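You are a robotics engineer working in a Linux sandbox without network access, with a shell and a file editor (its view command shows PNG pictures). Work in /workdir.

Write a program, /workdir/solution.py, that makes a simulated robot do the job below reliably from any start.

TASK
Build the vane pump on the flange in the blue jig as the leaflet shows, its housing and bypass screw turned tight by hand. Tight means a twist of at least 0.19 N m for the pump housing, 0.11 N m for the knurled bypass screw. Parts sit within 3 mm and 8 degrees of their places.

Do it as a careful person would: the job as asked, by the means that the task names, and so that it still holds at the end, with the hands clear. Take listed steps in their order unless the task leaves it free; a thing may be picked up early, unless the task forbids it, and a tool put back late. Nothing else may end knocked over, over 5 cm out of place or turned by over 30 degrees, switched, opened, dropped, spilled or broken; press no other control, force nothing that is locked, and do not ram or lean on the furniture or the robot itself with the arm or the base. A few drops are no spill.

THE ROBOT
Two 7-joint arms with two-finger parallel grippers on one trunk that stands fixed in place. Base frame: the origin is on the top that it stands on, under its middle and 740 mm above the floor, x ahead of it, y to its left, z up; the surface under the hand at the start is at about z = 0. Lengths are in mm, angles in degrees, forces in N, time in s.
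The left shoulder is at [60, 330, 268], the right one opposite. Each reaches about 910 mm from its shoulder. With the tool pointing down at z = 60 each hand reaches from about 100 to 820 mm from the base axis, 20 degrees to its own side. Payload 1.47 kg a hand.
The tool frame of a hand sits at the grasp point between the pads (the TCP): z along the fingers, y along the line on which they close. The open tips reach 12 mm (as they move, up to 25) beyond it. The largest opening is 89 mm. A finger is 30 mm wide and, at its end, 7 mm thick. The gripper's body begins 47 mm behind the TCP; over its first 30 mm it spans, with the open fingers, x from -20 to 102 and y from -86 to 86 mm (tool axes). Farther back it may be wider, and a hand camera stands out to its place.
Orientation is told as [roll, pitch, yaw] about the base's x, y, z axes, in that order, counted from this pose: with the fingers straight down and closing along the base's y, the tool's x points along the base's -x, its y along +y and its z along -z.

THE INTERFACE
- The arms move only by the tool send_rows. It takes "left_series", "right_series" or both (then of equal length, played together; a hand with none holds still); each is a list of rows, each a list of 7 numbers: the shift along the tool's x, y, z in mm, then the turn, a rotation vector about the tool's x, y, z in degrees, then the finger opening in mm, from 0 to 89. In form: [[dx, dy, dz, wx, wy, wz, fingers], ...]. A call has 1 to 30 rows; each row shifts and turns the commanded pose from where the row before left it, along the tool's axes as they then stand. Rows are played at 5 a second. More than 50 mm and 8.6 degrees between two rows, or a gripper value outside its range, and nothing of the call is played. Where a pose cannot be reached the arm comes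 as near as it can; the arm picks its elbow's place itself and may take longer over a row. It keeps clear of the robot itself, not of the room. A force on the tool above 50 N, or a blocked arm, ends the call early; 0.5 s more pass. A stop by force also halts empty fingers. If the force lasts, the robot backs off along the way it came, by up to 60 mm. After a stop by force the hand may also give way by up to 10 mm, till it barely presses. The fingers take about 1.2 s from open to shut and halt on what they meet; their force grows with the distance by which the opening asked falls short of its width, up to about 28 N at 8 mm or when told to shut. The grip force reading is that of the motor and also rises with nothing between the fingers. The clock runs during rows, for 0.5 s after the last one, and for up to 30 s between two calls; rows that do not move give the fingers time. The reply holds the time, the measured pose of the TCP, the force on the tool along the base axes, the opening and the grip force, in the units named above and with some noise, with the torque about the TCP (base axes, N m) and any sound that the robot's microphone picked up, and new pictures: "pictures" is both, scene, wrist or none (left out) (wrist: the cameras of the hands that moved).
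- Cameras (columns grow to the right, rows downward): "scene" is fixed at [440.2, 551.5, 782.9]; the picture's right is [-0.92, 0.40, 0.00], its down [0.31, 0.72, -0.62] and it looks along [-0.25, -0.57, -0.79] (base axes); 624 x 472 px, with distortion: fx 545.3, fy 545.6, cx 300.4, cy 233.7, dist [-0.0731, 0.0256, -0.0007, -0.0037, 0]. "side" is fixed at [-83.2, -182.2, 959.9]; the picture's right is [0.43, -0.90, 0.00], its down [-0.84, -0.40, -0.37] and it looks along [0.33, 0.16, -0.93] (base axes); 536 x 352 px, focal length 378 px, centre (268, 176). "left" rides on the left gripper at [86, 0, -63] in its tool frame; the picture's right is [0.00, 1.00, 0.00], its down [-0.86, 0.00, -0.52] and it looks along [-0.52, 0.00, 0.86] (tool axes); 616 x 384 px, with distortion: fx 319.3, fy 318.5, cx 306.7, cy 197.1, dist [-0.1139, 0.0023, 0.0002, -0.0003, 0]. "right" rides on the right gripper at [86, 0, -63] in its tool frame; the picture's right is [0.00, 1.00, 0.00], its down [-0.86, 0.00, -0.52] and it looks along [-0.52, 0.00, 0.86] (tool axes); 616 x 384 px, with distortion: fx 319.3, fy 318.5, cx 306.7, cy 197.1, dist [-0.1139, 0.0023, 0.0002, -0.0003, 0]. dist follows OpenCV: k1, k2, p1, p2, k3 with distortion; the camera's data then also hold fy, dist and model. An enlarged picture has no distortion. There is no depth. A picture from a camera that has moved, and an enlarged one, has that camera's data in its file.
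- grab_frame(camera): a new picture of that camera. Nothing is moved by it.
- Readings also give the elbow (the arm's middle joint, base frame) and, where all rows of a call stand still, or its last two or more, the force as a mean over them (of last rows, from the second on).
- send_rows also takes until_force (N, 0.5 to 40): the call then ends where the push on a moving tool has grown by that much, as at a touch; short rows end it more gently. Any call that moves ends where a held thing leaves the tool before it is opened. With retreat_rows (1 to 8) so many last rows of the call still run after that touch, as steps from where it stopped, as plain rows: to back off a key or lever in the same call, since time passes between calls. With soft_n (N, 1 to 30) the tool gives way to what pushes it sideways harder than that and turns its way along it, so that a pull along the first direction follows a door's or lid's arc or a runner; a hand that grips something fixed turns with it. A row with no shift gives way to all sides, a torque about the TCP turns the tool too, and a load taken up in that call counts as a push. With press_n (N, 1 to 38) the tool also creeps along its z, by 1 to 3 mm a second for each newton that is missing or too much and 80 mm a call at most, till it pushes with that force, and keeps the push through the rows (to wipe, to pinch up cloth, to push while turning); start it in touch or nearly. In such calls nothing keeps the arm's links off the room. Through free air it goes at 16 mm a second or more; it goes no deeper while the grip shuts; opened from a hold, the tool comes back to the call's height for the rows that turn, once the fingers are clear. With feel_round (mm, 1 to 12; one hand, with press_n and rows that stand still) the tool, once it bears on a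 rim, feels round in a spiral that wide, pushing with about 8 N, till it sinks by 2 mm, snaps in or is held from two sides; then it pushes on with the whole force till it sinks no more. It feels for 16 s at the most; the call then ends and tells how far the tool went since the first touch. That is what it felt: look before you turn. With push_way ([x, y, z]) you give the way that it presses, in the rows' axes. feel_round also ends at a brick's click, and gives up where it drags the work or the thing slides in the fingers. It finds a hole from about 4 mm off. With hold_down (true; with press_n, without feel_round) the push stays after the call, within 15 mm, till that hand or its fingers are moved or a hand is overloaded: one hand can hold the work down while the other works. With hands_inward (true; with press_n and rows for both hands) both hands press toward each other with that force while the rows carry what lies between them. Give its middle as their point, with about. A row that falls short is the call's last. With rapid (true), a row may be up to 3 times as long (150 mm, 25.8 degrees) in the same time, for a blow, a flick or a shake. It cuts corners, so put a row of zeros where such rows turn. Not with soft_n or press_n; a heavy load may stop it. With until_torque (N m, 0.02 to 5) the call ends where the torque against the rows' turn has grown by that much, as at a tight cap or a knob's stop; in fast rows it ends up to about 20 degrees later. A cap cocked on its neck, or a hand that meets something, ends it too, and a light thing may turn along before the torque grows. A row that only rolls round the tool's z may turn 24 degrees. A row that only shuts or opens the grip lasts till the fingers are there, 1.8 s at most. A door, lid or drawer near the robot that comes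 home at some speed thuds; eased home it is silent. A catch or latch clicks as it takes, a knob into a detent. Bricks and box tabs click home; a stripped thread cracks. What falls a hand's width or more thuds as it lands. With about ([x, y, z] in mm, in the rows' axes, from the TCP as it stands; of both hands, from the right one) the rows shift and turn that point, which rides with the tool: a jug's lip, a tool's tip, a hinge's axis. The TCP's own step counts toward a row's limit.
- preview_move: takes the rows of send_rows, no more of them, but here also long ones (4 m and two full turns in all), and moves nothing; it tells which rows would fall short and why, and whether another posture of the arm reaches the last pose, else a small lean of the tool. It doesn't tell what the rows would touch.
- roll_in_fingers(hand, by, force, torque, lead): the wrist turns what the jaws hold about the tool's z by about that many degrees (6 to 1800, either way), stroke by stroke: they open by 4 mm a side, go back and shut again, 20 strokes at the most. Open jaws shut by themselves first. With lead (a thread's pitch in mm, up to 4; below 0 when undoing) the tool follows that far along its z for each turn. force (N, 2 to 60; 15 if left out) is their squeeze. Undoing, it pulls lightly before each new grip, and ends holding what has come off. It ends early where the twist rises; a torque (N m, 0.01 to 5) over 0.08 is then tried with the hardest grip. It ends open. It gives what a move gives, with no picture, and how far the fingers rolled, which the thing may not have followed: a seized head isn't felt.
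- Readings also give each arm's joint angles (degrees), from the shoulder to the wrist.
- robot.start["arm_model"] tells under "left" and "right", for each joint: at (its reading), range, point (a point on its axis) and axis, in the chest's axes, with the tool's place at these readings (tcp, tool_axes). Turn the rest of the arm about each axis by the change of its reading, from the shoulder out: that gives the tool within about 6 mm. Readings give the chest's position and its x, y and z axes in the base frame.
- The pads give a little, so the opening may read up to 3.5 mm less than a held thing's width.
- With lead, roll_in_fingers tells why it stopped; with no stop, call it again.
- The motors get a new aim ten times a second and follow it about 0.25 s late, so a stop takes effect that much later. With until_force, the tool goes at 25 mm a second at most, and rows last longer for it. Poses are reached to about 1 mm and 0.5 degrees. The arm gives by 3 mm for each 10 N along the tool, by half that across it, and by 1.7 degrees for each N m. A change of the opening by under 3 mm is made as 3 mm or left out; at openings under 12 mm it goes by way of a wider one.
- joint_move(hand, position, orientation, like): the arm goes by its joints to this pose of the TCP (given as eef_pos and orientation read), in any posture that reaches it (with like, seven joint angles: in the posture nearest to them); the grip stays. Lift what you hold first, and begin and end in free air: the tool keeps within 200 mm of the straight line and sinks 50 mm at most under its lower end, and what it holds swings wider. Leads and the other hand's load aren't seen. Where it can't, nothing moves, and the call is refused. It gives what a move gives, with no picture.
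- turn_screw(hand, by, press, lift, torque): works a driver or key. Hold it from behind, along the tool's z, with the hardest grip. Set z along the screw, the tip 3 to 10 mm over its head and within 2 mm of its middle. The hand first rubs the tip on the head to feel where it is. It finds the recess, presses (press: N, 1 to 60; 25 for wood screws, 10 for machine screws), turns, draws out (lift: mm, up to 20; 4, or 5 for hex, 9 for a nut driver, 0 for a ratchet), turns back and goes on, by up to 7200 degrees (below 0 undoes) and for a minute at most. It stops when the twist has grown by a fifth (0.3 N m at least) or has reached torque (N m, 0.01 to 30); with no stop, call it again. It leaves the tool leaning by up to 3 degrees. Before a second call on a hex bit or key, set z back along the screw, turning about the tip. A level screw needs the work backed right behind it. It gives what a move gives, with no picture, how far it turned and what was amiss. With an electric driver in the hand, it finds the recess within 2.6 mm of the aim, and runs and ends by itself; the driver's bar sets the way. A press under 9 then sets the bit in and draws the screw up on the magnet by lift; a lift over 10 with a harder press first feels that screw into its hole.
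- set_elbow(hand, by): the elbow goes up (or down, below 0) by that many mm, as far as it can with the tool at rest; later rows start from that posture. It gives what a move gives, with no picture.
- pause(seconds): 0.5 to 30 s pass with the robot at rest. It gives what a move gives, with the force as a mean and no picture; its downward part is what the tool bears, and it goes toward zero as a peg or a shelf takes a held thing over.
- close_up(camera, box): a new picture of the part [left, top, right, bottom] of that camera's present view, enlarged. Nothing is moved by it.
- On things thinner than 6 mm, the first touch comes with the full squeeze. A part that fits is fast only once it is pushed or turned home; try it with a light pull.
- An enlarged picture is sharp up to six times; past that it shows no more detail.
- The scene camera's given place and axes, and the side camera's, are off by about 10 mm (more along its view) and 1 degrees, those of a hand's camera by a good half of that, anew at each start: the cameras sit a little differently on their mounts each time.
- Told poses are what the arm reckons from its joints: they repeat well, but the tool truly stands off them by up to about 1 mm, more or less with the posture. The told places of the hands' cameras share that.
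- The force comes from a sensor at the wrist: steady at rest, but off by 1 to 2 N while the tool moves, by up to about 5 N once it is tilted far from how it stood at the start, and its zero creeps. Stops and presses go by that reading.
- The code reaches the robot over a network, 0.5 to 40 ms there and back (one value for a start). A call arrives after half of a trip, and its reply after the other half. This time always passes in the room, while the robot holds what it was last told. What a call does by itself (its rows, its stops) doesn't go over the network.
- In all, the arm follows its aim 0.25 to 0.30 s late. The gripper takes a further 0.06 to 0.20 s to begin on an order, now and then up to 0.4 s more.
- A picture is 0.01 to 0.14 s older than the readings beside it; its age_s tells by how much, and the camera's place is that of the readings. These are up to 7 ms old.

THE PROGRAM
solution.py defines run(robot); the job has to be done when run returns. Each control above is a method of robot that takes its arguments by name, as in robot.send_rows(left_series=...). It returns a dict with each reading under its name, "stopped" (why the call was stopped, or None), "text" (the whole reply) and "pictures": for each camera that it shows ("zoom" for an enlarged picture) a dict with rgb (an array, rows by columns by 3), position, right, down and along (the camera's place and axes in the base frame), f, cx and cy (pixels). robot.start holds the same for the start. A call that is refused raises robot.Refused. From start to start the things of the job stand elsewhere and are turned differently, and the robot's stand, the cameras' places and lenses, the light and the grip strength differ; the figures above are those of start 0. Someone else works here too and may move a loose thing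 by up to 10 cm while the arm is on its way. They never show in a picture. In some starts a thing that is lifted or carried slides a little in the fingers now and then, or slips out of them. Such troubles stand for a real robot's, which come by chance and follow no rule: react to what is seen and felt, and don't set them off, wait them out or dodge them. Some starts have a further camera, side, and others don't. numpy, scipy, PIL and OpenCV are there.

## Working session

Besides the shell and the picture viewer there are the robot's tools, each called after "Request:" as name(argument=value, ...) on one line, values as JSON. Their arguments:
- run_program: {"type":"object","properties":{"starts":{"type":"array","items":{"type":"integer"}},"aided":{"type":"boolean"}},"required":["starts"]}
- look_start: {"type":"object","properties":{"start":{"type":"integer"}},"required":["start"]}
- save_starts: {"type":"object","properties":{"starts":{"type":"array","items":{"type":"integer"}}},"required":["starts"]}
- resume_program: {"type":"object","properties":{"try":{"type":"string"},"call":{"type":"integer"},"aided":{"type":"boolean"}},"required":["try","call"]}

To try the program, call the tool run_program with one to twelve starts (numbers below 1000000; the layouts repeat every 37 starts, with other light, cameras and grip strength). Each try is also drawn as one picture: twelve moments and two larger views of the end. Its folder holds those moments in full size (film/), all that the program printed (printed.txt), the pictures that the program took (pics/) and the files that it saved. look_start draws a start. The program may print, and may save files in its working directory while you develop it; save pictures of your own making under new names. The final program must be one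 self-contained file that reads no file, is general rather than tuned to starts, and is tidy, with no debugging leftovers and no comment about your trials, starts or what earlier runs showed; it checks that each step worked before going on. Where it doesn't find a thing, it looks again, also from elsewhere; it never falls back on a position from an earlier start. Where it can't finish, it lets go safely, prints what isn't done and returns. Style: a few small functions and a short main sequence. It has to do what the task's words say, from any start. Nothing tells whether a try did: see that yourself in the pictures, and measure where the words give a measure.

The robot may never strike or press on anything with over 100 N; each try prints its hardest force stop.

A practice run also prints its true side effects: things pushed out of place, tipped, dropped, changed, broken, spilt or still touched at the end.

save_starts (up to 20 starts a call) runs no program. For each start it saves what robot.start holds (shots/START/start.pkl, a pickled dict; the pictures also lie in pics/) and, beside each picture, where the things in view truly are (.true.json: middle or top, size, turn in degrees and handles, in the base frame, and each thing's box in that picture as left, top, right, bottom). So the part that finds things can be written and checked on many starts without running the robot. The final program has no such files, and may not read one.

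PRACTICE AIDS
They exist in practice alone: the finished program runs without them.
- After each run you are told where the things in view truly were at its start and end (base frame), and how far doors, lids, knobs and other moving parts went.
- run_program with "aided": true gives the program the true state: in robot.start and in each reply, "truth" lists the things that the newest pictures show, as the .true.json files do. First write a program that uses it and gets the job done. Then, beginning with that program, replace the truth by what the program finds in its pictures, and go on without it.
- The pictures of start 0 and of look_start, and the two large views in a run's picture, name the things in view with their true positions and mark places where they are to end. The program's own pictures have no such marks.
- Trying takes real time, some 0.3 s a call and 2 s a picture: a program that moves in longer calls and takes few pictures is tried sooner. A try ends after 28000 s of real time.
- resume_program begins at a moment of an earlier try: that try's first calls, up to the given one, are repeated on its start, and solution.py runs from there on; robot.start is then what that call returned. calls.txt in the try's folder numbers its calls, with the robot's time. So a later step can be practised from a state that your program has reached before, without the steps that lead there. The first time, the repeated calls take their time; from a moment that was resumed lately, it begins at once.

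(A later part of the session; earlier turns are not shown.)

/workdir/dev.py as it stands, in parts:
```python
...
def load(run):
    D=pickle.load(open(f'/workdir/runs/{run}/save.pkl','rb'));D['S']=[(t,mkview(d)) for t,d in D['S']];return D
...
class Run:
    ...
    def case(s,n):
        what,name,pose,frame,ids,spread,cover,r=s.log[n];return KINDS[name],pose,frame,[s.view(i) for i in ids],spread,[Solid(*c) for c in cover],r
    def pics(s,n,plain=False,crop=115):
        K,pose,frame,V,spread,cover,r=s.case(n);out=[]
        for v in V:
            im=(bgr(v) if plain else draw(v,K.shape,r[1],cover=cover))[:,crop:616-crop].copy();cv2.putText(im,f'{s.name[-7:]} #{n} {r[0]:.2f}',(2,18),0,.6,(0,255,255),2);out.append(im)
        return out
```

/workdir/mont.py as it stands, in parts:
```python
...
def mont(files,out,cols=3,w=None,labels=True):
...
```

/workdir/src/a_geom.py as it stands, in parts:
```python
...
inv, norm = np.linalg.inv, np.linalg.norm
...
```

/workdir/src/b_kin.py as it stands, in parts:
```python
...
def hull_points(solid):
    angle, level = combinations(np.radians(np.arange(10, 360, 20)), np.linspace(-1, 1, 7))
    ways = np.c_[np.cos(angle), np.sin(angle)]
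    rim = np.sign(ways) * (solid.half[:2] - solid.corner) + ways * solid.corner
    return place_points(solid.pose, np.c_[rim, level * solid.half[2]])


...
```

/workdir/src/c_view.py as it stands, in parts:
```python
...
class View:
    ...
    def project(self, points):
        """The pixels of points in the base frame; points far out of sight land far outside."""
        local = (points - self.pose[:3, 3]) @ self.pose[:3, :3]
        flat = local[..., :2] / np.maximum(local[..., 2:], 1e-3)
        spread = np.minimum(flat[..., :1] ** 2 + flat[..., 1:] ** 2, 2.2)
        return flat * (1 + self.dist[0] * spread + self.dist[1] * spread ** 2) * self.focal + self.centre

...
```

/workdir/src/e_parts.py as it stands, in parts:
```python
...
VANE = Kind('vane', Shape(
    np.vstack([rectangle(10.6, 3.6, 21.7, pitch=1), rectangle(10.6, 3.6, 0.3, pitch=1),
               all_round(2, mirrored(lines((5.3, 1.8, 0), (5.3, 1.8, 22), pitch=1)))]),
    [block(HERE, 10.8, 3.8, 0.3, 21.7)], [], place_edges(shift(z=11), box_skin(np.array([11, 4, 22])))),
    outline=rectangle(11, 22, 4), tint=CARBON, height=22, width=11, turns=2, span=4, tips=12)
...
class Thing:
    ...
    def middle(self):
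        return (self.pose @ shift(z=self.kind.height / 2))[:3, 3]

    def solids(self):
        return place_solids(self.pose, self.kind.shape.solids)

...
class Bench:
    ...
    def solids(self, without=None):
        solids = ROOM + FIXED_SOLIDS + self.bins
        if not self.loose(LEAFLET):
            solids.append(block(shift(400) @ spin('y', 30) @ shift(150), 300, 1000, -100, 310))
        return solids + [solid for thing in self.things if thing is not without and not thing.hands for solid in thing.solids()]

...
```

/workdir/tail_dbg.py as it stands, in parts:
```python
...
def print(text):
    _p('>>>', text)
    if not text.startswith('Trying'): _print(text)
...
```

```bash
cd /workdir && cat dev.py; grep -n "recognise vane" runs/033_start2/log.txt | sed -n 1,8p | cut -c1-150; cat src/d_fit.py
```

```text
import glob,pickle,sys,time
for f in sorted(glob.glob('/workdir/src/*.py')): exec(compile(open(f).read(),f,'exec'))
from mont import mont
from scipy.optimize import least_squares
np.set_printoptions(precision=2,suppress=True,linewidth=170)
def mkview(d):
    v=View.__new__(View);v.__dict__.update(d);v.tones=np.log(v.rgb.astype(np.float32)+30);v.dist=(0,0) if v.dist is None else v.dist;v.fingers=d.get('fingers',[]);v.field=edge_field(cv2.pyrDown(v.tones));v.dark=dark_and_grey(v.tones);return v
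def load(run):
    D=pickle.load(open(f'/workdir/runs/{run}/save.pkl','rb'));D['S']=[(t,mkview(d)) for t,d in D['S']];return D
def bgr(v): return v.rgb[...,::-1].copy()
def ortho(v,pose,half,res,z=0):
    a=np.arange(-half,half+1e-6,res);X,Y=np.meshgrid(a,-a)
    return v.sample(v.rgb,place_points(pose,np.c_[X.ravel(),Y.ravel(),0*X.ravel()+z]).reshape(*X.shape,3))[...,::-1].copy()
def draw(v,shape,pose,im=None,cover=(),col=(0,0,255),k=1):
    if im is None: im=cv2.resize(bgr(v),None,fx=k,fy=k,interpolation=cv2.INTER_CUBIC)
    e=place_edges(pose,visible_edges(shape,pose,v,cover))
    for p in (v.project(e[:,:3])+.5)*k-.5: cv2.circle(im,tuple((p*16).round().astype(int)),10,col,-1,cv2.LINE_AA,4)
    return im
def bundle(model,par,obs,reaches,prior=(.5,.1),fix=(),sig=1.5):
    """obs: list of [view,pose]; each view gets its own small pose step."""
    names=[k for k in par if k not in fix];x0=np.array([par[k] for k in names],float);x=x0.copy();steps=np.zeros((len(obs),6))
    mk=lambda x:model(**{**par,**dict(zip(names,x))})
    w0=1/np.repeat(prior,3)
    for reach in reaches:
        sh=mk(x);dP=[(mk(x+1e-6*np.eye(len(x))[i]).edges[:,:3]-sh.edges[:,:3])/1e-6 for i in range(len(x))]
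        n=len(x)+6*len(obs);H=np.zeros((n,n));g=np.zeros(n);R=[]
        for j,(v,pose) in enumerate(obs):
            T=pose@from_step(steps[j]);e=visible_edges(sh._replace(barrels=[]),T,v)
            idx=[np.argmin(abs(sh.edges-a).sum(1)) for a in e]
            s=v.pixels_per_mm(T[:3,3]);pix,nr,f=find_edges(v,place_edges(T,e),max(reach*s,1.5))
            F=lambda T,P:(((v.project(place_points(T,P))-pix)*nr).sum(1)/s)[f]
            P=e[:,:3];r=F(T,P);J=np.zeros((len(r),n))
            for i in range(len(x)): J[:,i]=(F(T,P+1e-3*dP[i][idx])-r)/1e-3
            for i in range(6): J[:,len(x)+6*j+i]=(F(pose@from_step(steps[j]+1e-3*np.eye(6)[i]),P)-r)/1e-3
            w=1/(1+(r/(reach*.25))**2)/.3**2;H+=J.T@(J*w[:,None]);g+=J.T@(w*r);R+=list(r)
        pw=np.r_[np.ones(len(x))/sig**2,np.tile(w0**2,len(obs))];H+=np.diag(pw);g+=pw*np.r_[x-x0,steps.ravel()]
        d=-np.linalg.solve(H,g);x+=d[:len(x)];steps+=d[len(x):].reshape(-1,6)
    print('med res',np.median(np.abs(R)).round(3),{k:round(float(a),2) for k,a in zip(names,x)})
    return mk(x),[p@from_step(s) for (v,p),s in zip(obs,steps)],steps
def consensus(obs,edge_at,A,B,solids=None):
    """mean edge strength over views for edge_at(a,b), linear in a,b"""
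    e0=edge_at(A.mean(),B.mean());da=(edge_at(A.mean()+1e-6,B.mean())-e0)/1e-6;db=(edge_at(A.mean(),B.mean()+1e-6)-e0)/1e-6
    E=e0+(A-A.mean())[None,:,None,None]*da+(B-B.mean())[:,None,None,None]*db;out=0
    for v,T in obs:
        gx=ndimage.gaussian_filter(v.tones,(.7,.7,0),order=(0,1,0));gy=ndimage.gaussian_filter(v.tones,(.7,.7,0),order=(1,0,0))
        pix,nr=edge_pixels(v,place_edges(T,E.reshape(-1,6)));m=pix.reshape(len(B),-1,2).astype(np.float32);nr=nr.reshape(len(B),-1,2)
        g=norm(cv2.remap(gx,m,None,1)*nr[...,:1]+cv2.remap(gy,m,None,1)*nr[...,1:],axis=2)
        out=out+np.sqrt(g).reshape(E.shape[:3]).mean(2)
    return out/len(obs)
def cmap(M,A,B,k=3,name='',top=8):
    pk=(M==ndimage.maximum_filter(M,5));i=np.argwhere(pk);i=i[np.argsort(-M[pk])][:top]
    print(name,[(round(float(A[b]),2),round(float(B[a]),2),round(float(M[a,b]),2)) for a,b in i])
    im=cv2.applyColorMap(cv2.resize((255*(M-M.min())/np.ptp(M)).astype(np.uint8)[::-1],None,fx=k,fy=k),cv2.COLORMAP_INFERNO);return im
class FakeRobot:
    class Refused(Exception): pass
    def __init__(s,k): s.start=pickle.load(open(f'/workdir/shots/{k}/start.pkl','rb'))
KINDS={k.name:k for k in (JIG,BOARD,LEAFLET,PLATE,RING,ROTOR,VANE,HOUSING,SCREW)}
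class Run:
    def __init__(s,run):
        s.name=glob.glob(f'/workdir/runs/{run}*' if '_' not in run else f'/workdir/runs/{run}')[0];D=pickle.load(open(s.name+'/save.pkl','rb'));s.log,s.raw=D['log'],D['views']
    def view(s,i):
        d=dict(s.raw[i]);d['rgb']=cv2.imdecode(d.pop('png'),1);d['fingers']=[Solid(*f) for f in d['fingers']];return mkview(d)
    def case(s,n):
        what,name,pose,frame,ids,spread,cover,r=s.log[n];return KINDS[name],pose,frame,[s.view(i) for i in ids],spread,[Solid(*c) for c in cover],r
    def pics(s,n,plain=False,crop=115):
        K,pose,frame,V,spread,cover,r=s.case(n);out=[]
        for v in V:
            im=(bgr(v) if plain else draw(v,K.shape,r[1],cover=cover))[:,crop:616-crop].copy();cv2.putText(im,f'{s.name[-7:]} #{n} {r[0]:.2f}',(2,18),0,.6,(0,255,255),2);out.append(im)
        return out
69:[421|455|c213]  #50 recognise vane 2 [259.1  54.6   0. ] 0.00 [259.8  54.6  10.9] lean 6 err [ 0.8  0.6 -0.1] yaw 23 tilt 0
71:[433|469|c221]  #52 recognise vane 2 [259.5  53.5   0. ] 0.00 [260.2  54.2  11.7] lean 4 err [1.2 0.2 0.7] yaw 20 tilt 0
72:[439|475|c225]  #53 recognise vane 2 [244.5  85.   14. ] 0.00 [252.2  77.3  20.3] lean 28 err [-6.8 23.3  9.3] yaw 83 tilt 0
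73:[444|481|c229]  #54 recognise vane 2 [352.5  83.5  14. ] 0.00 [354.5  80.   23. ] lean 20 err [95.5 26.  12. ] yaw 89 tilt 0
74:[450|487|c233]  #55 recognise vane 2 [280.5  65.5  10. ] 0.00 [261.5  53.6  18.4] lean 17 err [ 2.5 -0.4  7.4] yaw 43 tilt 0
75:[456|493|c237]  #56 recognise vane 2 [351.  254.5  10. ] 0.00 [353.1 243.1  21.8] lean 19 err [ 63.1  74.1 -42.2] yaw 31 tilt 0
76:[461|500|c241]  #57 recognise vane 2 [330.  254.5  10. ] 0.00 [305.3 233.5  11.8] lean 22 err [ 15.3  64.5 -52.2] yaw -12 tilt 0
78:[518|549|c265]  #59 recognise vane 2 [259.5  56.5   0. ] 0.00 [259.8  54.3  11.8] lean 6 err [0.8 0.3 0.8] yaw 25 tilt 0

# ---------------------------------------------------------------- fitting known shapes to pictures

# Barrels are round walls, whose outline depends on the view. A skin samples the faces of a small, dark thing.
Shape = namedtuple('Shape', 'edges solids barrels skin', defaults=[()])


def arc(radius, z, x=0, y=0, span=(0, 360), pitch=3):
    """Edge samples, each a point and its tangent."""
    count = max(int(np.radians(span[1] - span[0]) * radius / pitch), int((span[1] - span[0]) / 24), 1)
    angle = np.radians(span[0] + (span[1] - span[0]) * (np.arange(count) + 0.5) / count)
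    cos, sin = np.cos(angle), np.sin(angle)
    return np.c_[x + radius * cos, y + radius * sin, z + 0 * cos, -sin, cos, 0 * cos]


def lines(*corners, pitch=2):
    samples = []
    for start, end in zip(np.array(corners, float), np.array(corners[1:], float)):
        count = max(int(norm(end - start) / pitch), 2)
        points = np.linspace(start, end, count + 2)[1:-1]
        samples.append(np.c_[points, np.tile(unit(end - start), (count, 1))])
    return np.vstack(samples)


def rectangle(length, width, z, x=0, y=0, pitch=2):
    return lines(*[(x + i * length / 2, y + j * width / 2, z) for i, j in ((1, 1), (-1, 1), (-1, -1), (1, -1), (1, 1))],
                 pitch=pitch)


def place_edges(pose, edges):
    return np.concatenate([place_points(pose, edges[:, :3]), edges[:, 3:] @ np.swapaxes(pose[..., :3, :3], -1, -2)], -1)


def all_round(times, *edges):
    return np.vstack(place_edges(spin('z', np.arange(times) * 360 / times), np.vstack(edges)))


def place_solids(pose, solids):
    return [solid._replace(pose=pose @ solid.pose) for solid in solids]


def in_plain_sight(points, eye, solids):
    steps = np.r_[1.5, 3, np.arange(5, 110, 3.5), 120, 135][:, None]
    rays = points[:, None] + unit(eye - points)[:, None] * steps
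    return gap_to_solids(np.insert(rays, 3, 0, axis=-1), solids) > -0.3


def visible_edges(shape, pose, view, cover=()):
    """The shape's edges, with the outlines of its barrels, that nothing hides; thinned out where they crowd."""
    eye = (inv(pose) @ view.pose)[:3, 3]
    edges = [shape.edges]
    for x, radius, bottom, top in shape.barrels:
        aside = np.degrees(np.arccos(min(radius / np.hypot(eye[0] - x, eye[1]), 1)))
        for angle in heading(eye - [x, 0, 0]) + np.array([aside, -aside] if aside > 45 else []):
            edges.append(place_edges(shift(x) @ spin('z', angle), lines((radius, 0, bottom), (radius, 0, top))))
    edges = np.vstack(edges)
    edges = edges[view.shows(place_points(pose, edges[:, :3]), 4)]
    edges = edges[abs((unit(eye - edges[:, :3]) * edges[:, 3:]).sum(1)) < 0.96]
    edges = edges[in_plain_sight(edges[:, :3], eye, shape.solids + place_solids(inv(pose), [*cover, *view.fingers]))]
    cells = view.project(place_points(pose, edges[:, :3])) // (1.5 * view.pixels_per_mm(pose[:3, 3]))
    return edges[np.sort(np.unique(cells, axis=0, return_index=True)[1])]


def edge_pixels(view, edges):
    """The pixels of edge samples, and the edges' normals there."""
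    pixels = view.project(edges[..., :3])
    return pixels, unit(view.project(edges[..., :3] + 0.1 * edges[..., 3:]) - pixels)[..., ::-1] * [1, -1]


def find_edges(view, edges, reach):
    """For edge samples, the nearest strong edge within reach (pixels): its place, its normal and whether it is there."""
    pixels, normals = edge_pixels(view, edges)
    across = np.arange(-int(reach) - 5, int(reach) + 6, dtype=float)
    grid = (pixels[:, None, None] + across[:, None, None] * normals[:, None, None]
            + np.arange(-2, 3)[:, None] * (normals[:, ::-1] * [1, -1])[:, None, None])
    strips = cv2.remap(view.tones, grid.reshape(len(edges), -1, 2).astype(np.float32), None, cv2.INTER_LINEAR,
                       borderMode=cv2.BORDER_REPLICATE).reshape(*grid.shape[:3], 3).mean(2)
    slope = norm(ndimage.gaussian_filter1d(strips, 1, axis=1, order=1), axis=2)
    before, here, after = slope[:, :-2], slope[:, 1:-1], slope[:, 2:]
    offsets = across[1:-1] + 0.5 * (before - after) / np.minimum(before - 2 * here + after, -1e-9)
    merit = np.sqrt(here) * np.exp(-(offsets / reach) ** 2)
    merit *= (here >= before) & (here > after) & (here > 0.012) & (abs(offsets) <= reach)
    offset = np.take_along_axis(offsets, merit.argmax(1)[:, None], 1)
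    return pixels + offset * normals, normals, merit.max(1) > 0


def match_edges(shape, pose, view, reach, cover=()):
    """Finds the shape's edges within reach (mm); gives a function of the pose that tells their misses in mm."""
    edges = visible_edges(shape, pose, view, cover)
    if len(edges) < 10:
        return lambda trial: np.zeros(0)
    scale = view.pixels_per_mm(place_points(pose, edges[:, :3]).mean(0))
    pixels, normals, found = find_edges(view, place_edges(pose, edges), max(reach * scale, 1.5))
    points, pixels, normals = edges[found, :3], pixels[found], normals[found]
    return lambda trial: ((view.project(place_points(trial, points)) - pixels) * normals).sum(1) / scale


def robust_fit(misses, start, leeway, reach):
    """Moves the values to where the misses are least; the values themselves spread about zero by the leeway."""
    base = misses(start)
    slopes = np.array([(misses(start + nudge) - base) / 1e-3 for nudge in 1e-3 * np.eye(len(start))]).T
    stiffness, change = np.diag(1 / np.square(leeway)), 0 * start
    for _ in range(4):
        weighted = slopes.T / (1 + ((base + slopes @ change) / (0.3 * reach)) ** 2) / (0.3 + 0.4 * reach) ** 2
        change = -np.linalg.solve(weighted @ slopes + stiffness, weighted @ base + stiffness @ start)
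    return start + change


def refine(shape, pose, frame, views, leeway, cover=(), reach=1):
    """Fits the shape's edges to the views by a step in the frame."""
    step = np.zeros(6)
    for reach in np.geomspace(reach, 0.4, 6):
        misses = [match_edges(shape, moved(pose, frame, step), view, reach, cover) for view in views]
        step = robust_fit(lambda trial: np.concatenate([miss(moved(pose, frame, trial)) for miss in misses]),
                          step, leeway, reach)
    return moved(pose, frame, step)


def agreement(view, edges, blur):
    """How well each set of edge samples agrees with the view's edges, these blurred by so many mm."""
    sigma = blur * view.pixels_per_mm(edges[0, 0, :3]) / 2
    field = cv2.GaussianBlur(np.dstack([view.field.real, view.field.imag]), None, sigma)
    pixels, normals = edge_pixels(view, edges)
    seen = cv2.remap(field, np.float32(pixels / 2), None, cv2.INTER_LINEAR)
    return ((seen @ [1, 1j]) * (normals @ [1, -1j]) ** 2).real.mean(1)


def dark_areas(shape, poses, views, cover):
    """For each pose, the area of the shape's skin outside the cover that the views show dark, and all of that area."""
    skins, point = place_edges(poses, shape.skin), poses[0, :3, 3]
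    bare = gap_at(skins[..., :3], solids_near(cover, point, 40)) > 0
    areas = np.array([bare * abs(skins[..., 3:] @ unit(view.pose[:3, 3] - point)) for view in views])
    return (areas * [view.sample(view.dark, skins[..., :3]) for view in views]).sum((0, 2)), areas.sum((0, 2)) + 1


def dark_share(shape, poses, views, cover):
    return np.divide(*dark_areas(shape, poses, views, cover)) if len(shape.skin) else 1


def likeness(shape, pose, views, cover=()):
    """Near 1 where most of the views show the shape at this pose, else near 0."""
    if dark_share(shape, pose[None], views, cover) < 0.7:
        return 0
    scores = []
    for view in views:
        edges, uncovered = visible_edges(shape, pose, view, cover), len(visible_edges(shape, pose, view))
        if len(edges) > 15:
            weight = len(edges) / (max(len(edges), 0.4 * uncovered) + 5)
            scores.append(weight * agreement(view, place_edges(pose[None], edges), 0.1)[0])
    return median_low(scores or [0])


def best_fit(fits):
    return max(fits, key=lambda fit: fit[0], default=(0, None))


def breed(score, spread, blurs):
    """The step within the spread that scores best, found by nudging the best ones ever more finely."""
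    random = np.random.default_rng(0)
    count = int(np.clip(np.prod(1 + spread / np.repeat([2, 10], 3)), 200, 2000))
    steps = random.triangular(-1, 0, 1, (count, 6)) * spread
    for blur in blurs:
        best = steps[np.argsort(-score(steps, blur))[:20]]
        nudges = random.normal(size=(200, 6)) * np.minimum(spread / 3, blur * np.repeat([0.5, 2], 3))
        steps = np.vstack([best, np.clip(best.repeat(10, 0) + nudges, -spread, spread)])
    return steps[0]


def search(shape, pose, frame, views, spread, cover=()):
    """Looks for the shape within a spread of steps in the frame; gives its likeness and its pose."""
    sights = [(view, visible_edges(shape, pose, view, cover)) for view in views]
    sights = [(view, edges[::len(edges) // 120 + 1]) for view, edges in sights if len(edges) > 10]
    if not sights:
        return 0, pose

    def score(steps, blur):
        poses = moved(pose, frame, steps)
        return (np.mean([agreement(view, place_edges(poses, edges), blur) for view, edges in sights], 0)
                + dark_share(shape, poses, views, cover))

    spread = np.array(spread, float)
    step = breed(score, spread, np.geomspace(np.clip(spread[:3].max() / 4, 0.8, 2.5), 0.4, 6))
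    pose = refine(shape, moved(pose, frame, step), frame @ from_step(step), views, spread / 3 + 0.01, cover)
    return likeness(shape, pose, views, cover), pose
```

```bash
cd /workdir && cat src/c_view.py src/e_parts.py
```

```text
# ---------------------------------------------------------------- pictures

class View:
    """A picture with its camera; error is how the camera truly stands off its told pose."""

    def __init__(self, picture, error=HERE, fingers=()):
        self.rgb = np.ascontiguousarray(picture['rgb'], np.uint8)
        self.tones = np.log(self.rgb.astype(np.float32) + 30)
        axes = Rotation.from_matrix(np.c_[picture['right'], picture['down'], picture['along']]).as_matrix()
        self.told = make_pose(picture['position'], axes)
        self.pose = self.told @ error
        self.focal = np.array([picture['f'], picture.get('fy', picture['f'])])
        self.centre = np.array([picture['cx'], picture['cy']]) - 0.5
        self.size = np.array(self.rgb.shape[1::-1])
        self.dist = picture.get('dist', (0, 0))
        self.field = edge_field(cv2.pyrDown(self.tones))
        self.dark = dark_and_grey(self.tones)
        self.fingers = list(fingers)

    def project(self, points):
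        """The pixels of points in the base frame; points far out of sight land far outside."""
        local = (points - self.pose[:3, 3]) @ self.pose[:3, :3]
        flat = local[..., :2] / np.maximum(local[..., 2:], 1e-3)
        spread = np.minimum(flat[..., :1] ** 2 + flat[..., 1:] ** 2, 2.2)
        return flat * (1 + self.dist[0] * spread + self.dist[1] * spread ** 2) * self.focal + self.centre

    def shows(self, points, border=0):
        pixels = self.project(points)
        return ((pixels >= border) & (pixels <= self.size - 1 - border)).all(-1)

    def pixels_per_mm(self, point):
        return self.focal[0] / max((point - self.pose[:3, 3]) @ self.pose[:3, 2], 1)

    def sample(self, image, points):
        """The values of an image of this view's size at a grid of points."""
        return cv2.remap(image, self.project(points).astype(np.float32), None, cv2.INTER_LINEAR)

    def tints(self):
        """Each pixel's redness, brightness and blueness, counted from those of the bench's green mat."""
        tints = self.tones - self.tones[..., 1:2] * np.float32([1, 0, 1])
        mat = (tints[..., 0] <= np.percentile(tints[..., 0], 30)) & (tints[..., 2] < 0.1)
        return tints - np.median(tints[mat], 0) if mat.any() else tints

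    def clear_of(self, solids):
        """An image that is 1 where neither the solids nor the fingers stand in the way."""
        clear = np.ones(self.rgb.shape[:2], np.float32)
        for points in [hull_points(solid) for solid in solids + self.fingers]:
            points = points[(points - self.pose[:3, 3]) @ self.pose[:3, 2] > 20]
            if len(points):
                cv2.fillConvexPoly(clear, cv2.convexHull(np.int32(self.project(points))), 0)
        return cv2.erode(clear, np.ones((5, 5)), borderValue=0)


def dark_and_grey(tones):
    smooth = cv2.GaussianBlur(tones, None, 1)
    return cv2.blur(np.float32((np.ptp(smooth, axis=-1) < 0.2) & (smooth.mean(-1) < 4.8)), (3, 3))


def edge_field(tones, faint=0.02):
    """The edges of a picture as complex numbers: at twice the angle of their normal, and 1 long where they are clear."""
    smooth = cv2.GaussianBlur(tones, None, 0.7)
    field = ((cv2.Sobel(smooth, -1, 1, 0, scale=1 / 8) + 1j * cv2.Sobel(smooth, -1, 0, 1, scale=1 / 8)) ** 2).sum(-1)
    return field / (0.5 * abs(field) + 0.5 * cv2.dilate(abs(field), np.ones((3, 3))) + faint ** 2)


# ---------------------------------------------------------------- the things of the job

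class Kind(namedtuple('Kind', 'name shape outline tint height width turns span tips', defaults=[0, 0])):
    """A sort of thing. It looks the same at so many turns about its z.

    The jaws close on it at the span, with their tips so far above its foot.
    """

    @property
    def radius(self):
        return np.hypot(self.width, self.height) / 2

    @property
    def symmetries(self):
        return spin('z', np.arange(self.turns) * 360 / self.turns)

    def tilted(self, angle):
        """Its pose when it is tilted about its middle and touches a level top."""
        pose = spin('x', angle) @ shift(z=-self.height / 2)
        return shift(z=self.width / 2 * pose[2, 1] - pose[2, 3]) @ pose


JIG_MIDDLE, PIN_X, PORT_X, BOARD_TOP = 17.4, 24.4, 72, 8
BLUE, WHITE, CARBON, STEEL = (0.05, -0.55, 0.33), (0.32, 0.24, 0.06), (0.3, -0.65, 0.12), (0.27, -0.1, 0.06)
BRONZE, BRASS = (0.56, -0.37, -0.23), (0.46, -0.05, -0.34)


def mirrored(*edges):
    return np.vstack([np.vstack(edges), np.vstack(edges) * [1, -1, 1, 1, -1, 1]])


def at_both_ends(height, *edges):
    return np.vstack([*edges, place_edges(shift(z=height) @ spin('x', 180), np.vstack(edges))])


def box_skin(size):
    """Points on the faces of a box, each with a normal as long as the area that it stands for."""
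    faces = []
    for normal in np.eye(3):
        shares = [[-0.5, 0.5] if across else np.linspace(-0.5, 0.5, 2 * (length // 2) + 1)[1::2]
                  for across, length in zip(normal, size)]
        points = np.transpose(combinations(*shares)) * size
        faces.append(np.c_[points, np.tile(normal * size.prod() / size / len(points), (len(points), 1))])
    return np.vstack(faces)


JIG_PLATE = rectangle(185.2, 124, 10.5, JIG_MIDDLE, pitch=5)
JIG = Kind('jig', Shape(
    np.vstack([JIG_PLATE, arc(28.4, 44.5), arc(40, 25.3), arc(39, 26.9), arc(2.55, 83.6),
               arc(15.9, 32, PORT_X, pitch=2), arc(6.5, 32, PORT_X), arc(5.4, 30.9, PORT_X),
               all_round(2, arc(1.2, 80.7, PIN_X), rectangle(19.6, 20.5, 31, 0, 47.5, pitch=4)),
               mirrored(lines((38, 12.1, 28.6), (58, 12.1, 28.6)))]),
    [block(shift(JIG_MIDDLE), 186, 124, 0, 10.5), drum(HERE, 39.5, 0, 25), drum(HERE, 34, 0, 32), drum(HERE, 28.5, 0, 43.5),
     drum(shift(PORT_X), 15.7, 0, 30.5), block(shift(3), 130, 24, 0, 27.5), block(HERE, 21, 116, 0, 30),
     drum(shift(0, 49), 6, 0, 35), drum(shift(0, -49), 6, 0, 35), block(spin('z', 45), 8, 8, 0, 74),
     drum(HERE, 3.5, 0, 83), drum(shift(PIN_X), 2, 0, 80.5), drum(shift(-PIN_X), 2, 0, 80.5),
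     *[drum(shift(JIG_MIDDLE + x, y), 6, 10, 14) for x in (-82, 82) for y in (-51, 51)]],
    [(PIN_X, 2, 44, 80), (-PIN_X, 2, 44, 80), (0, 3.5, 75, 82)]),
    outline=JIG_PLATE, tint=BLUE, height=84, width=170, turns=1)

BOARD_EDGE = rectangle(189, 189, BOARD_TOP, pitch=4)
BOARD = Kind('kitting board', Shape(BOARD_EDGE, [block(HERE, 190, 190, 0, BOARD_TOP)], []),
             outline=BOARD_EDGE, tint=WHITE, height=BOARD_TOP, width=210, turns=4)
RACK = BOARD._replace(name='rack', shape=Shape(
    BOARD_EDGE, [block(shift(-54), 27, 160, 8, 15), drum(shift(39, -60), 12.5, 0, 23)], []))
POCKETS = shift(-54, np.array([60, 20, -20, -60]), BOARD_TOP)

LEAFLET_FOOT = lines((60, 210, 2), (-96, 210, 2), (-96, -210, 2), (60, -210, 2), pitch=5)
LEAFLET = Kind('leaflet', Shape(
    lines((57, 210, 265), (-96, 210, 2), (-96, -210, 2), (57, -210, 265), pitch=5),
    [block(shift(-97) @ spin('y', 30) @ shift(85), 170, 440, 0, 315)], []),
    outline=LEAFLET_FOOT, tint=WHITE, height=265, width=380, turns=1)

PLATE_FACE = np.vstack([arc(28.25, 9), arc(7, 9), all_round(
    2, arc(12.5, 9, span=(55, 125), pitch=1.2), arc(18, 9, span=(55, 125), pitch=1.2),
    mirrored(lines((7.2, 10.2, 9), (10.3, 14.7, 9), pitch=1)))])
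PLATE = Kind('end plate', Shape(
    at_both_ends(9, PLATE_FACE, all_round(2, arc(3.2, 9, PIN_X), arc(2.4, 8.2, PIN_X))),
    [drum(HERE, 28.3, 0.8, 8.2)], [(0, 28.7, 1, 8)]),
    outline=PLATE_FACE, tint=CARBON, height=9, width=57.3, turns=2, span=57.3, tips=2)

RING_FACE = np.vstack([arc(28.2, 22.4), arc(20.4, 22.4)])
RING = Kind('cam ring', Shape(
    at_both_ends(22.3, RING_FACE, all_round(2, arc(3.1, 22.4, PIN_X), arc(2.4, 21.6, PIN_X))),
    [drum(HERE, 28.3, 0.7, 21.6)], [(0, 28.7, 1, 21)]),
    outline=RING_FACE, tint=BRONZE, height=22.4, width=57.3, turns=2, span=57.3, tips=6)

ROTOR_FACE = np.vstack([rectangle(8.7, 8.7, 21.4, pitch=1.5), all_round(
    4, arc(18.2, 21.8, span=(10, 80), pitch=2),
    lines((17.8, 2.45, 21.6), (7.25, 2.45, 21.6), (7.25, -2.45, 21.6), (17.8, -2.45, 21.6), pitch=1.4))])
ROTOR = Kind('rotor', Shape(
    at_both_ends(21.9, ROTOR_FACE), [drum(HERE, 18.2, 0.5, 21.4)], [(0, 18.3, 1, 21)]),
    outline=ROTOR_FACE, tint=STEEL, height=22, width=36.6, turns=4, span=36.5, tips=9)

VANE = Kind('vane', Shape(
    np.vstack([rectangle(10.6, 3.6, 21.7, pitch=1), rectangle(10.6, 3.6, 0.3, pitch=1),
               all_round(2, mirrored(lines((5.3, 1.8, 0), (5.3, 1.8, 22), pitch=1)))]),
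    [block(HERE, 10.8, 3.8, 0.3, 21.7)], [], place_edges(shift(z=11), box_skin(np.array([11, 4, 22])))),
    outline=rectangle(11, 22, 4), tint=CARBON, height=22, width=11, turns=2, span=4, tips=12)
END_FOR_END = shift(z=22) @ spin('x', 180)

HOUSING = Kind('housing', Shape(
    np.vstack([arc(31.45, 55.2), arc(33.45, 53.1), arc(33.4, 0.5),
               all_round(6, lines((17.5, 0, 69.2), (8.75, 15.15, 69.2), pitch=1.2))]),
    [drum(HERE, 33.3, 0.5, 53), drum(HERE, 31.3, 1, 55), drum(HERE, 17, 1, 69)], [(0, 33.5, 1, 52)]),
    outline=arc(32.5, 54), tint=BRASS, height=69.2, width=66.9, turns=6, span=66.9, tips=25)

SCREW = Kind('bypass screw', Shape(
    np.vstack([arc(8, 30.5, pitch=1), arc(12.2, 30.2, pitch=2), arc(12.2, 14.1, pitch=1.5), arc(4, 0.2, pitch=1),
               all_round(20, lines((12.2, 0, 14), (12.2, 0, 30))), all_round(8, lines((4.5, 0, 1), (4.5, 0, 13)))]),
    [drum(HERE, 12.2, 14.2, 30.1), drum(HERE, 4.2, 0.2, 14)], [(0, 12.3, 14, 30), (0, 4.6, 0, 14)]),
    outline=np.vstack([rectangle(24, 16, 12, 0, -7), rectangle(10, 16, 12, 0, -7), rectangle(9.2, 14, 12, 0, 8)]),
    tint=STEEL, height=30.5, width=24.5, turns=12, span=24.5, tips=17)


class Thing:
    def __init__(self, kind, pose, fitted=False):
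        self.kind, self.pose, self.fitted, self.hands = kind, pose, fitted, 0

    def middle(self):
        return (self.pose @ shift(z=self.kind.height / 2))[:3, 3]

    def solids(self):
        return place_solids(self.pose, self.kind.shape.solids)

    def uppermost(self):
        """The angle about its own z of the side that is turned up."""
        angle = heading(self.pose[2, :2])
        return 90 * round(angle / 90) if self.kind is VANE else angle

    def span(self):
        on_its_face = self.kind is VANE and lean(self.pose) >= 45 and abs(self.uppermost()) == 90
        return self.kind.width if on_its_face else self.kind.span

    def rest(self):
        """The pose to give it on a level top: upright, unless it is a slim part that lies."""
        lying = self.kind.tilted(90) @ spin('z', 90 - self.uppermost())
        return lying if lean(self.pose) > 45 and self.kind.width < 30 else HERE


class Bench:
    """What is known of the things on the bench; room that has not been seen yet counts as taken."""

    def __init__(self):
        self.things, self.bins, self.first_sight = [], [], None

    def loose(self, kind):
        return [thing for thing in self.things if thing.kind is kind and not thing.fitted]

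    def first(self, kind):
        return next(thing for thing in self.things if thing.kind is kind)

    def part_at(self, point):
        return any(solids_near(thing.solids(), point, 1) for thing in self.things if thing.kind.span)

    def forget(self, gone):
        self.things = [thing for thing in self.things if thing is not gone]

    def solids(self, without=None):
        solids = ROOM + FIXED_SOLIDS + self.bins
        if not self.loose(LEAFLET):
            solids.append(block(shift(400) @ spin('y', 30) @ shift(150), 300, 1000, -100, 310))
        return solids + [solid for thing in self.things if thing is not without and not thing.hands for solid in thing.solids()]

    def floor_under(self, point, radius):
        """The height at which a ball that falls from the point first meets something."""
        heights = np.arange(0, 100, 2)
        return heights[gap_at(shift(*point[:2], heights + radius)[:, :3, 3], self.solids()) < radius + 1].max()

    def cover(self, without=None):
        """What is known to stand on the bench, but for the flat things that parts may lie on."""
        solids = [solid for thing in self.things if thing is not without for solid in thing.solids()]
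        return FIXED_SOLIDS + COLUMNS + self.bins + [solid for solid in solids if solid.half[0] < 10 * solid.half[2]]
```

```bash
cd /workdir && cat mont.py; grep -n "recognise vane" runs/033_start2/log.txt | sed -n 9,22p | cut -c1-150; sed -n 66,92p runs/033_start2/log.txt | cut -c1-170
```

```text
import sys,cv2,numpy as np
def mont(files,out,cols=3,w=None,labels=True):
    ims=[cv2.imread(f) if isinstance(f,str) else f for f in files]
    if w: ims=[cv2.resize(i,(w,int(i.shape[0]*w/i.shape[1])),interpolation=cv2.INTER_AREA if w<i.shape[1] else cv2.INTER_CUBIC) for i in ims]
    H=max(i.shape[0] for i in ims);W=max(i.shape[1] for i in ims)
    rows=(len(ims)+cols-1)//cols
    M=np.zeros((rows*H,cols*W,3),np.uint8)
    for k,i in enumerate(ims):
        r,c=divmod(k,cols);M[r*H:r*H+i.shape[0],c*W:c*W+i.shape[1]]=i
        if labels and isinstance(files[k],str): cv2.putText(M,files[k][-32:],(c*W+2,r*H+12),0,0.4,(0,255,255),1)
    cv2.imwrite(out,M)
if __name__=='__main__':
    mont(sys.argv[4:],sys.argv[1],int(sys.argv[2]),int(sys.argv[3]) or None)
79:[523|555|c269]  #60 recognise vane 2 [249.   80.5  14. ] 0.00 [260.7  55.3  11.2] lean 5 err [1.7 1.3 0.2] yaw 48 tilt 0
80:[529|561|c273]  #61 recognise vane 2 [354.  79.  14.] 0.00 [354.4  78.7  23.2] lean 25 err [95.4 24.7 12.2] yaw 83 tilt 0
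81:[534|567|c277]  #62 recognise vane 2 [247.5 244.   14. ] 0.00 [250.9 242.   21.2] lean 22 err [-39.1  73.  -42.8] yaw 21 tilt 0
82:[541|573|c281]  #63 recognise vane 2 [352.5 244.   14. ] 0.00 [356.  240.6  19.2] lean 30 err [ 66.   71.6 -44.8] yaw 27 tilt 0
83:[553|584|c288]  #64 recognise vane 2 [-126.  208.    0.] 0.09 [-127.7  197.   -11.6] lean 30 err [-285.7  253.   -30.6] yaw -73 tilt 0
93:[638|663|c330]  #69 recognise vane 2 [261.6  84.6  10. ] 0.22 [282.9  62.8   3.3] lean 24 err [-3.1  0.8 -2.7] yaw 72 tilt 90
95:[650|676|c338]  #71 recognise vane 2 [285.   62.5   0. ] 0.34 [282.4  63.6  -0.7] lean 17 err [-3.6  1.6 -6.7] yaw 88 tilt 90
96:[656|682|c342]  #72 recognise vane 2 [244.5  80.5  14. ] 0.00 [260.4  55.8  10.1] lean 4 err [ 1.4  1.8 -0.9] yaw 36 tilt 0
97:[661|688|c346]  #73 recognise vane 2 [261.  58.   0.] 0.15 [285.7  64.8   5.2] lean 26 err [-0.3  2.8 -0.8] yaw 88 tilt 90
98:[667|694|c350]  #74 recognise vane 2 [352.5  83.5  14. ] 0.00 [356.8  77.7  21.9] lean 29 err [70.8 15.7 15.9] yaw -54 tilt 90
99:[673|699|c354]  #75 recognise vane 2 [189.   56.5   8. ] 0.00 [198.6  52.6  27.8] lean 31 err [-60.4  -1.4  16.8] yaw 59 tilt 0
100:[678|705|c358]  #76 recognise vane 2 [238.5 152.5  10. ] 0.20 [257.6 171.7  20.9] lean 11 err [-32.4   2.7 -43.1] yaw -42 tilt 0
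102:[732|751|c383]  #78 recognise vane 2 [288.  64.   0.] 0.32 [282.4  63.7  -2.1] lean 17 err [-3.6  1.7 -8.1] yaw 86 tilt 90
103:[738|757|c387]  #79 recognise vane 2 [259.5  56.5   0. ] 0.14 [284.6  63.    4.5] lean 19 err [-1.4  1.  -1.5] yaw 89 tilt 90
[402|437|c201]  #49 search vane 0.42 [ 1.2 -0.6  0.   0.  -0.  -0.1] [179.4 -22.1  19. ] lean 0 err [ 0.4 -0.1 -0. ] yaw -0 tilt 0 true [ 0.8 -0.5  0. ]
[414|448|c207] >>> DROP vane [265.  50. 157.]
[416|450|c209] >>> Trying again: the vane is not between the fingers
[421|455|c213]  #50 recognise vane 2 [259.1  54.6   0. ] 0.00 [259.8  54.6  10.9] lean 6 err [ 0.8  0.6 -0.1] yaw 23 tilt 0
[426|463|c217]  #51 scan vane 2 0.70@260,54 0.58@352,84 0.58@244,85 0.48@351,254
[433|469|c221]  #52 recognise vane 2 [259.5  53.5   0. ] 0.00 [260.2  54.2  11.7] lean 4 err [1.2 0.2 0.7] yaw 20 tilt 0
[439|475|c225]  #53 recognise vane 2 [244.5  85.   14. ] 0.00 [252.2  77.3  20.3] lean 28 err [-6.8 23.3  9.3] yaw 83 tilt 0
[444|481|c229]  #54 recognise vane 2 [352.5  83.5  14. ] 0.00 [354.5  80.   23. ] lean 20 err [95.5 26.  12. ] yaw 89 tilt 0
[450|487|c233]  #55 recognise vane 2 [280.5  65.5  10. ] 0.00 [261.5  53.6  18.4] lean 17 err [ 2.5 -0.4  7.4] yaw 43 tilt 0
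[456|493|c237]  #56 recognise vane 2 [351.  254.5  10. ] 0.00 [353.1 243.1  21.8] lean 19 err [ 63.1  74.1 -42.2] yaw 31 tilt 0
[461|500|c241]  #57 recognise vane 2 [330.  254.5  10. ] 0.00 [305.3 233.5  11.8] lean 22 err [ 15.3  64.5 -52.2] yaw -12 tilt 0
[503|537|c259]  #58 scan vane 8 0.67@260,56 0.48@249,80 0.46@62,720 0.46@248,244
[518|549|c265]  #59 recognise vane 2 [259.5  56.5   0. ] 0.00 [259.8  54.3  11.8] lean 6 err [0.8 0.3 0.8] yaw 25 tilt 0
[523|555|c269]  #60 recognise vane 2 [249.   80.5  14. ] 0.00 [260.7  55.3  11.2] lean 5 err [1.7 1.3 0.2] yaw 48 tilt 0
[529|561|c273]  #61 recognise vane 2 [354.  79.  14.] 0.00 [354.4  78.7  23.2] lean 25 err [95.4 24.7 12.2] yaw 83 tilt 0
[534|567|c277]  #62 recognise vane 2 [247.5 244.   14. ] 0.00 [250.9 242.   21.2] lean 22 err [-39.1  73.  -42.8] yaw 21 tilt 0
[541|573|c281]  #63 recognise vane 2 [352.5 244.   14. ] 0.00 [356.  240.6  19.2] lean 30 err [ 66.   71.6 -44.8] yaw 27 tilt 0
[553|584|c288]  #64 recognise vane 2 [-126.  208.    0.] 0.09 [-127.7  197.   -11.6] lean 30 err [-285.7  253.   -30.6] yaw -73 tilt 0
[553|584|c288] GRIP vane right slant 0 yaw 149
[580|607|c298]  #65 search vane 0.47 [-0.2  0.4  0.   0.  -0.   2.4] [157.4 -55.4  19. ] lean 0 err [-0.6  0.6 -0. ] yaw 2 tilt 0 true [ 0.4 -0.2  0. ]
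[594|620|c305]  #66 search rotor 0.76 [-1.7  1.2 -0.  -0.  -0.   0.7] [299.5 180.4  64. ] lean 0 err [-0.5  0.4 -0. ] yaw 1 tilt 0 true [-1.2  0.9  0. ]
[599|628|c308]    send_rows {'until_force': 12} [314.5 164.6 102.7] F [0.  0.3 0.4] Mz 0.0 yaw 135.8 w 4.1 None 
[603|633|c312]  #67 search rotor 0.75 [-0.6 -0.1 -0.  -0.   0.  -0.9] [298.9 180.3  64. ] lean 0 err [-1.1  0.3 -0. ] yaw 1 tilt 0 true [ 0.5 -0.4  0. ]
[603|634|c313] GRIP vane right slant 0 yaw 149
[606|636|c315]  #68 search vane 0.50 [-0.3 -0.1  0.  -0.   0.   2.6] [136.7 -90.2  19. ] lean 0 err [-0.3  0.8  0. ] yaw 3 tilt 0 true [-0.  -0.9 -0. ]
[620|649|c321] >>> DROP vane [256.  90. 215.]
[623|651|c323] >>> Trying again: the vane is not between the fingers
```

```bash
cd /workdir && cat > v1.py <<'EOF'
# v1.py out run:case[:p] ...   small montage of logged cases
from dev import *
ims=[];R={}
for a in sys.argv[2:]:
    run,n,*p=a.split(':')
    if run not in R: R[run]=Run(run)
    ims+=R[run].pics(int(n),plain=bool(p))
mont(ims,f'pics/{sys.argv[1]}.png',cols=4,w=270)
EOF
python v1.py m45 033_start2:52:p 033_start2:50:p 033_start2:71:p 033_start2:71
```

```text
(no output)
```

View /workdir/pics/m45.png

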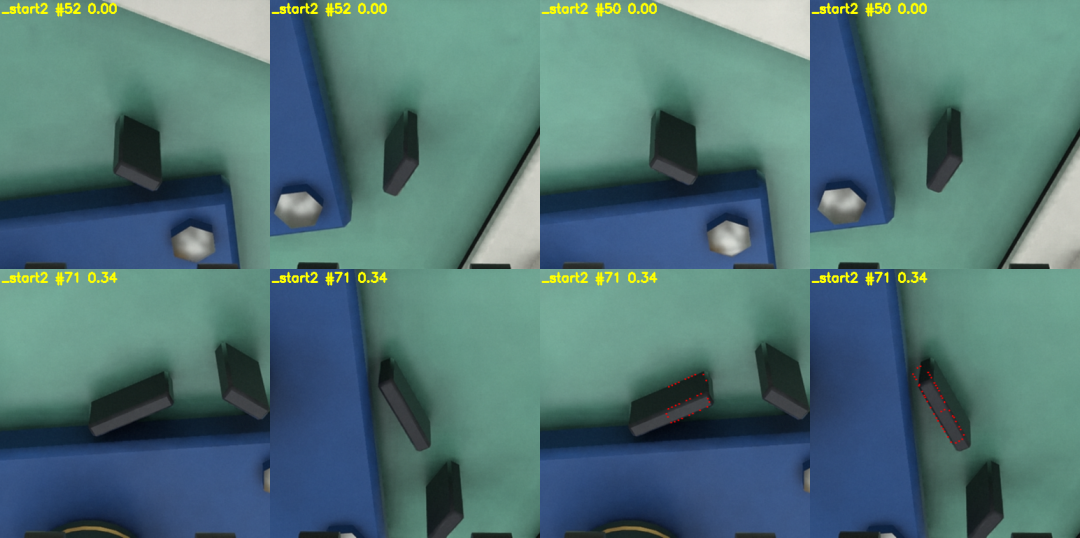

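```bash
cd /workdir && cat > t25.py <<'EOF'
from dev import *
R=Run('033_start2');ims=[]
for n in (52,71):
    K,pose,frame,V,spread,cover,r=R.case(n)
    for v in V:
        s=cv2.GaussianBlur(v.tones,None,1)
        t=[t for t in v.truth if t['name'].endswith('vane')];t=min(t,key=lambda t:norm(np.array(t['centre'])-r[1][:3,3]))
        p=v.project(np.array(t['centre'],float)).astype(int)
        print(n,t['centre'],v.rgb[p[1],p[0]],s[p[1],p[0]],np.ptp(s[p[1],p[0]]))
        ims.append(cv2.cvtColor((v.dark*255).astype(np.uint8),cv2.COLOR_GRAY2BGR)[:,115:501])
mont(ims,'pics/m46.png',cols=4,w=200)
print(t)
EOF
python t25.py; cat t12.py | head -40
```

```text
52 [259.0, 54.0, 11.0] [23 33 31] [3.95 4.14 4.09] 0.18595529
52 [259.0, 54.0, 11.0] [31 47 45] [4.1  4.33 4.3 ] 0.23659754
71 [286.0, 62.0, 6.0] [26 34 33] [4.04 4.18 4.16] 0.13373137
71 [286.0, 62.0, 6.0] [58 61 65] [4.48 4.51 4.55] 0.06831598
{'name': 'carbon vane', 'centre': [286.0, 62.0, 6.0], 'size': [11.0, 4.0, 22.0], 'yaw': 112.0, 'tilt': 90, 'foot_top_z': [0.0, 11.0]}
from dev import *
import os
for run in sorted(glob.glob('runs/02[457]*/save.pkl')):
    R=Run(run.split('/')[1]);out=[]
    for n,l in enumerate(R.log):
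        if l[0]=='recognise' and l[1]=='vane':
            K,spot,_,V,_,cover,r=R.case(n);t0=time.time();s,p=recognise_vane(spot,V,cover);m=Thing(VANE,p).middle()
            T=[t for v in V for t in v.truth if t['name'].endswith('vane') and norm((t['centre']-spot[:3,3])[:2])<22]
            if T: out.append(f"#{n}:{s:.2f} e{norm(m-T[0]['centre']):.1f} l{min(lean(p),180-lean(p)):.0f}/{T[0].get('tilt')}")
            else: out.append(f'F#{n}:{s:.2f}' if s else '-')
    if out: print(run[5:16],f'{time.time()-t0:.1f}s',*out,flush=True)
```

View /workdir/pics/m46.png

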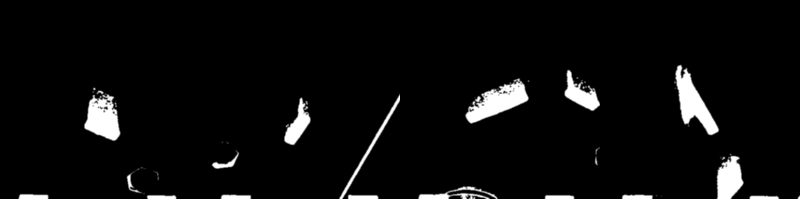

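```bash
cd /workdir && ls runs | tr '\n' ' ' | cut -c1-1500; cat > t26.py <<'EOF'
from dev import *
IN=[];OUT=[]
for run in sorted(glob.glob('runs/0[23][0-9]*/save.pkl')):
    try: R=Run(run.split('/')[1])
    except Exception as e: continue
    for n,l in enumerate(R.log):
        if l[0]=='recognise' and l[1]=='vane' and len(l[4])==2:
            m=Thing(VANE,l[-1][1]).middle()
            T=[t for t in R.raw[l[4][0]]['truth'] if t['name'].endswith('vane') and norm(t['centre']-m)<2]
            if not T or m[2]>40: continue
            K,spot,_,V,_,cover,r=R.case(n)
            for v in V:
                s=cv2.GaussianBlur(v.tones,None,1);M=np.zeros(s.shape[:2],np.uint8)
                cv2.fillConvexPoly(M,cv2.convexHull(np.int32(v.project(hull_points(Thing(VANE,r[1]).solids()[0])))),1)
                IN.append((run[5:16],n,s[cv2.erode(M,np.ones((9,9)))>0]));OUT.append(s[(cv2.dilate(M,np.ones((90,90)))>0)&(cv2.dilate(M,np.ones((13,13)))==0)][::5])
pickle.dump((IN,OUT),open('/tmp/col.pkl','wb'));print(len(IN))
EOF
time python t26.py
cat > t27.py <<'EOF'
from dev import *
IN,OUT=pickle.load(open('/tmp/col.pkl','rb'))
I=np.vstack([i[2] for i in IN]);O=np.vstack(OUT);ims=[]
for f in (lambda s:s[:,1]-s[:,0],lambda s:s[:,2]-s[:,1]):
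    H=[np.histogram2d(s[:,1],f(s),[80,80],[[3.4,5.4],[-.4,.6]])[0] for s in (I,O)]
    im=np.dstack([0*H[0],np.log1p(H[1])*30,np.log1p(H[0])*30]).clip(0,255).astype(np.uint8);im=cv2.resize(im,None,fx=5,fy=5,interpolation=0)
    for k in range(0,400,40): im[k,::4]=255;im[::4,k]=255
    ims.append(im)
mont(ims,'pics/m47.png',cols=2)
EOF
python t27.py
```

```text
003_start0 004_start0 005_start0 006_start0 007_start0 007_start18 007_start27 008_start2 009_start0 010_start0 011_start0 012_start0 013_start0 014_start0 015_start0 016_start0 017_start0 018_start0 019_start0 020_start0 021_start0 022_start29 022_start34 023_start3 024_start3 024_start5 024_start7 024_start9 025_start0 025_start1 025_start10 025_start11 025_start12 025_start13 025_start2 025_start3 025_start4 025_start6 025_start7 025_start8 026_start12 027_start0 027_start1 027_start10 027_start11 027_start12 027_start3 027_start4 027_start7 028_start10 029_start0 030_start13 030_start16 030_start2 030_start21 030_start27 030_start28 030_start29 030_start33 031_start21 031_start28 032_start13 032_start16 032_start2 032_start21 032_start27 032_start28 032_start29 032_start33 033_start13 033_start16 033_start2 033_start28 
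154
real	0m6.513s
user	0m5.815s
sys	0m0.801s
```

View /workdir/pics/m47.png

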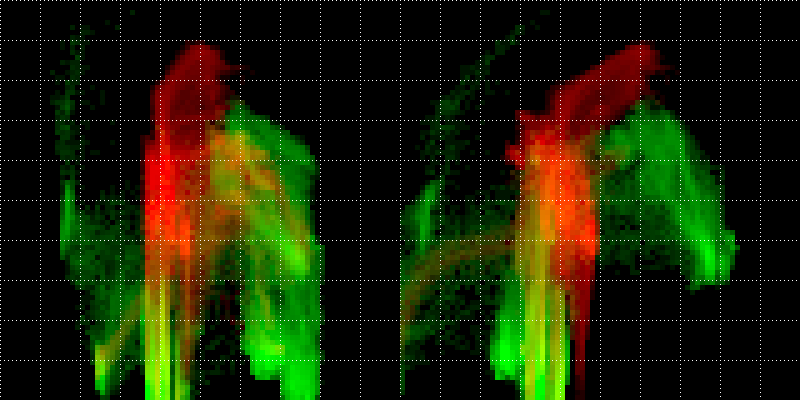

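```bash
cd /workdir && cat > t28.py <<'EOF'
from dev import *
IN,OUT=pickle.load(open('/tmp/col.pkl','rb'))
def old(s): return (np.ptp(s,axis=-1)<.2)&(s.mean(-1)<4.8)
def mk(a,b,c):
    def f(s):
        r,g,bl=s.T;return (abs(bl-g)<a)&(2*g-r<b)|(g<c)
    return f
for name,f in [('old',old)]+[((a,b,c),mk(a,b,c)) for a in (.12,.15) for b in (4.85,4.95) for c in (0,3.95)]:
    i=np.array([f(x[2]).mean() for x in IN if len(x[2])]);o=np.array([f(x).mean() for x in OUT])
    print(name,'in',np.percentile(i,[3,10,25,50]),'out',o.mean().round(3),np.percentile(o,[75,90,97]))
EOF
python t28.py; python v1.py m48 033_start16:$(grep "c197" runs/033_start16/log.txt | grep -o "#[0-9]*" | head -1 | tr -d '#'):p 2>&1 | tail -1; ls runs/033_start16/film | head -20
```

```text
old in [0.74 0.85 0.92 0.96] out 0.003 [0.   0.01 0.02]
(0.12, 4.85, 0) in [0.85 0.89 0.93 0.98] out 0.008 [0.01 0.02 0.05]
(0.12, 4.85, 3.95) in [0.85 0.89 0.95 0.98] out 0.009 [0.01 0.02 0.05]
(0.12, 4.95, 0) in [0.86 0.92 0.95 0.98] out 0.017 [0.02 0.05 0.1 ]
(0.12, 4.95, 3.95) in [0.86 0.92 0.96 0.99] out 0.018 [0.02 0.05 0.1 ]
(0.15, 4.85, 0) in [0.85 0.89 0.94 0.98] out 0.01 [0.01 0.04 0.05]
(0.15, 4.85, 3.95) in [0.85 0.89 0.95 0.98] out 0.01 [0.01 0.04 0.06]
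(0.15, 4.95, 0) in [0.86 0.92 0.95 0.99] out 0.019 [0.02 0.05 0.1 ]
(0.15, 4.95, 3.95) in [0.86 0.92 0.96 0.99] out 0.019 [0.02 0.05 0.1 ]
ValueError: max() iterable argument is empty
00_0s.png
01_45s.png
02_102s.png
03_155s.png
04_297s.png
05_458s.png
06_702s.png
07_917s.png
08_1134s.png
09_1326s.png
10_1636s.png
11_1939s.png
```

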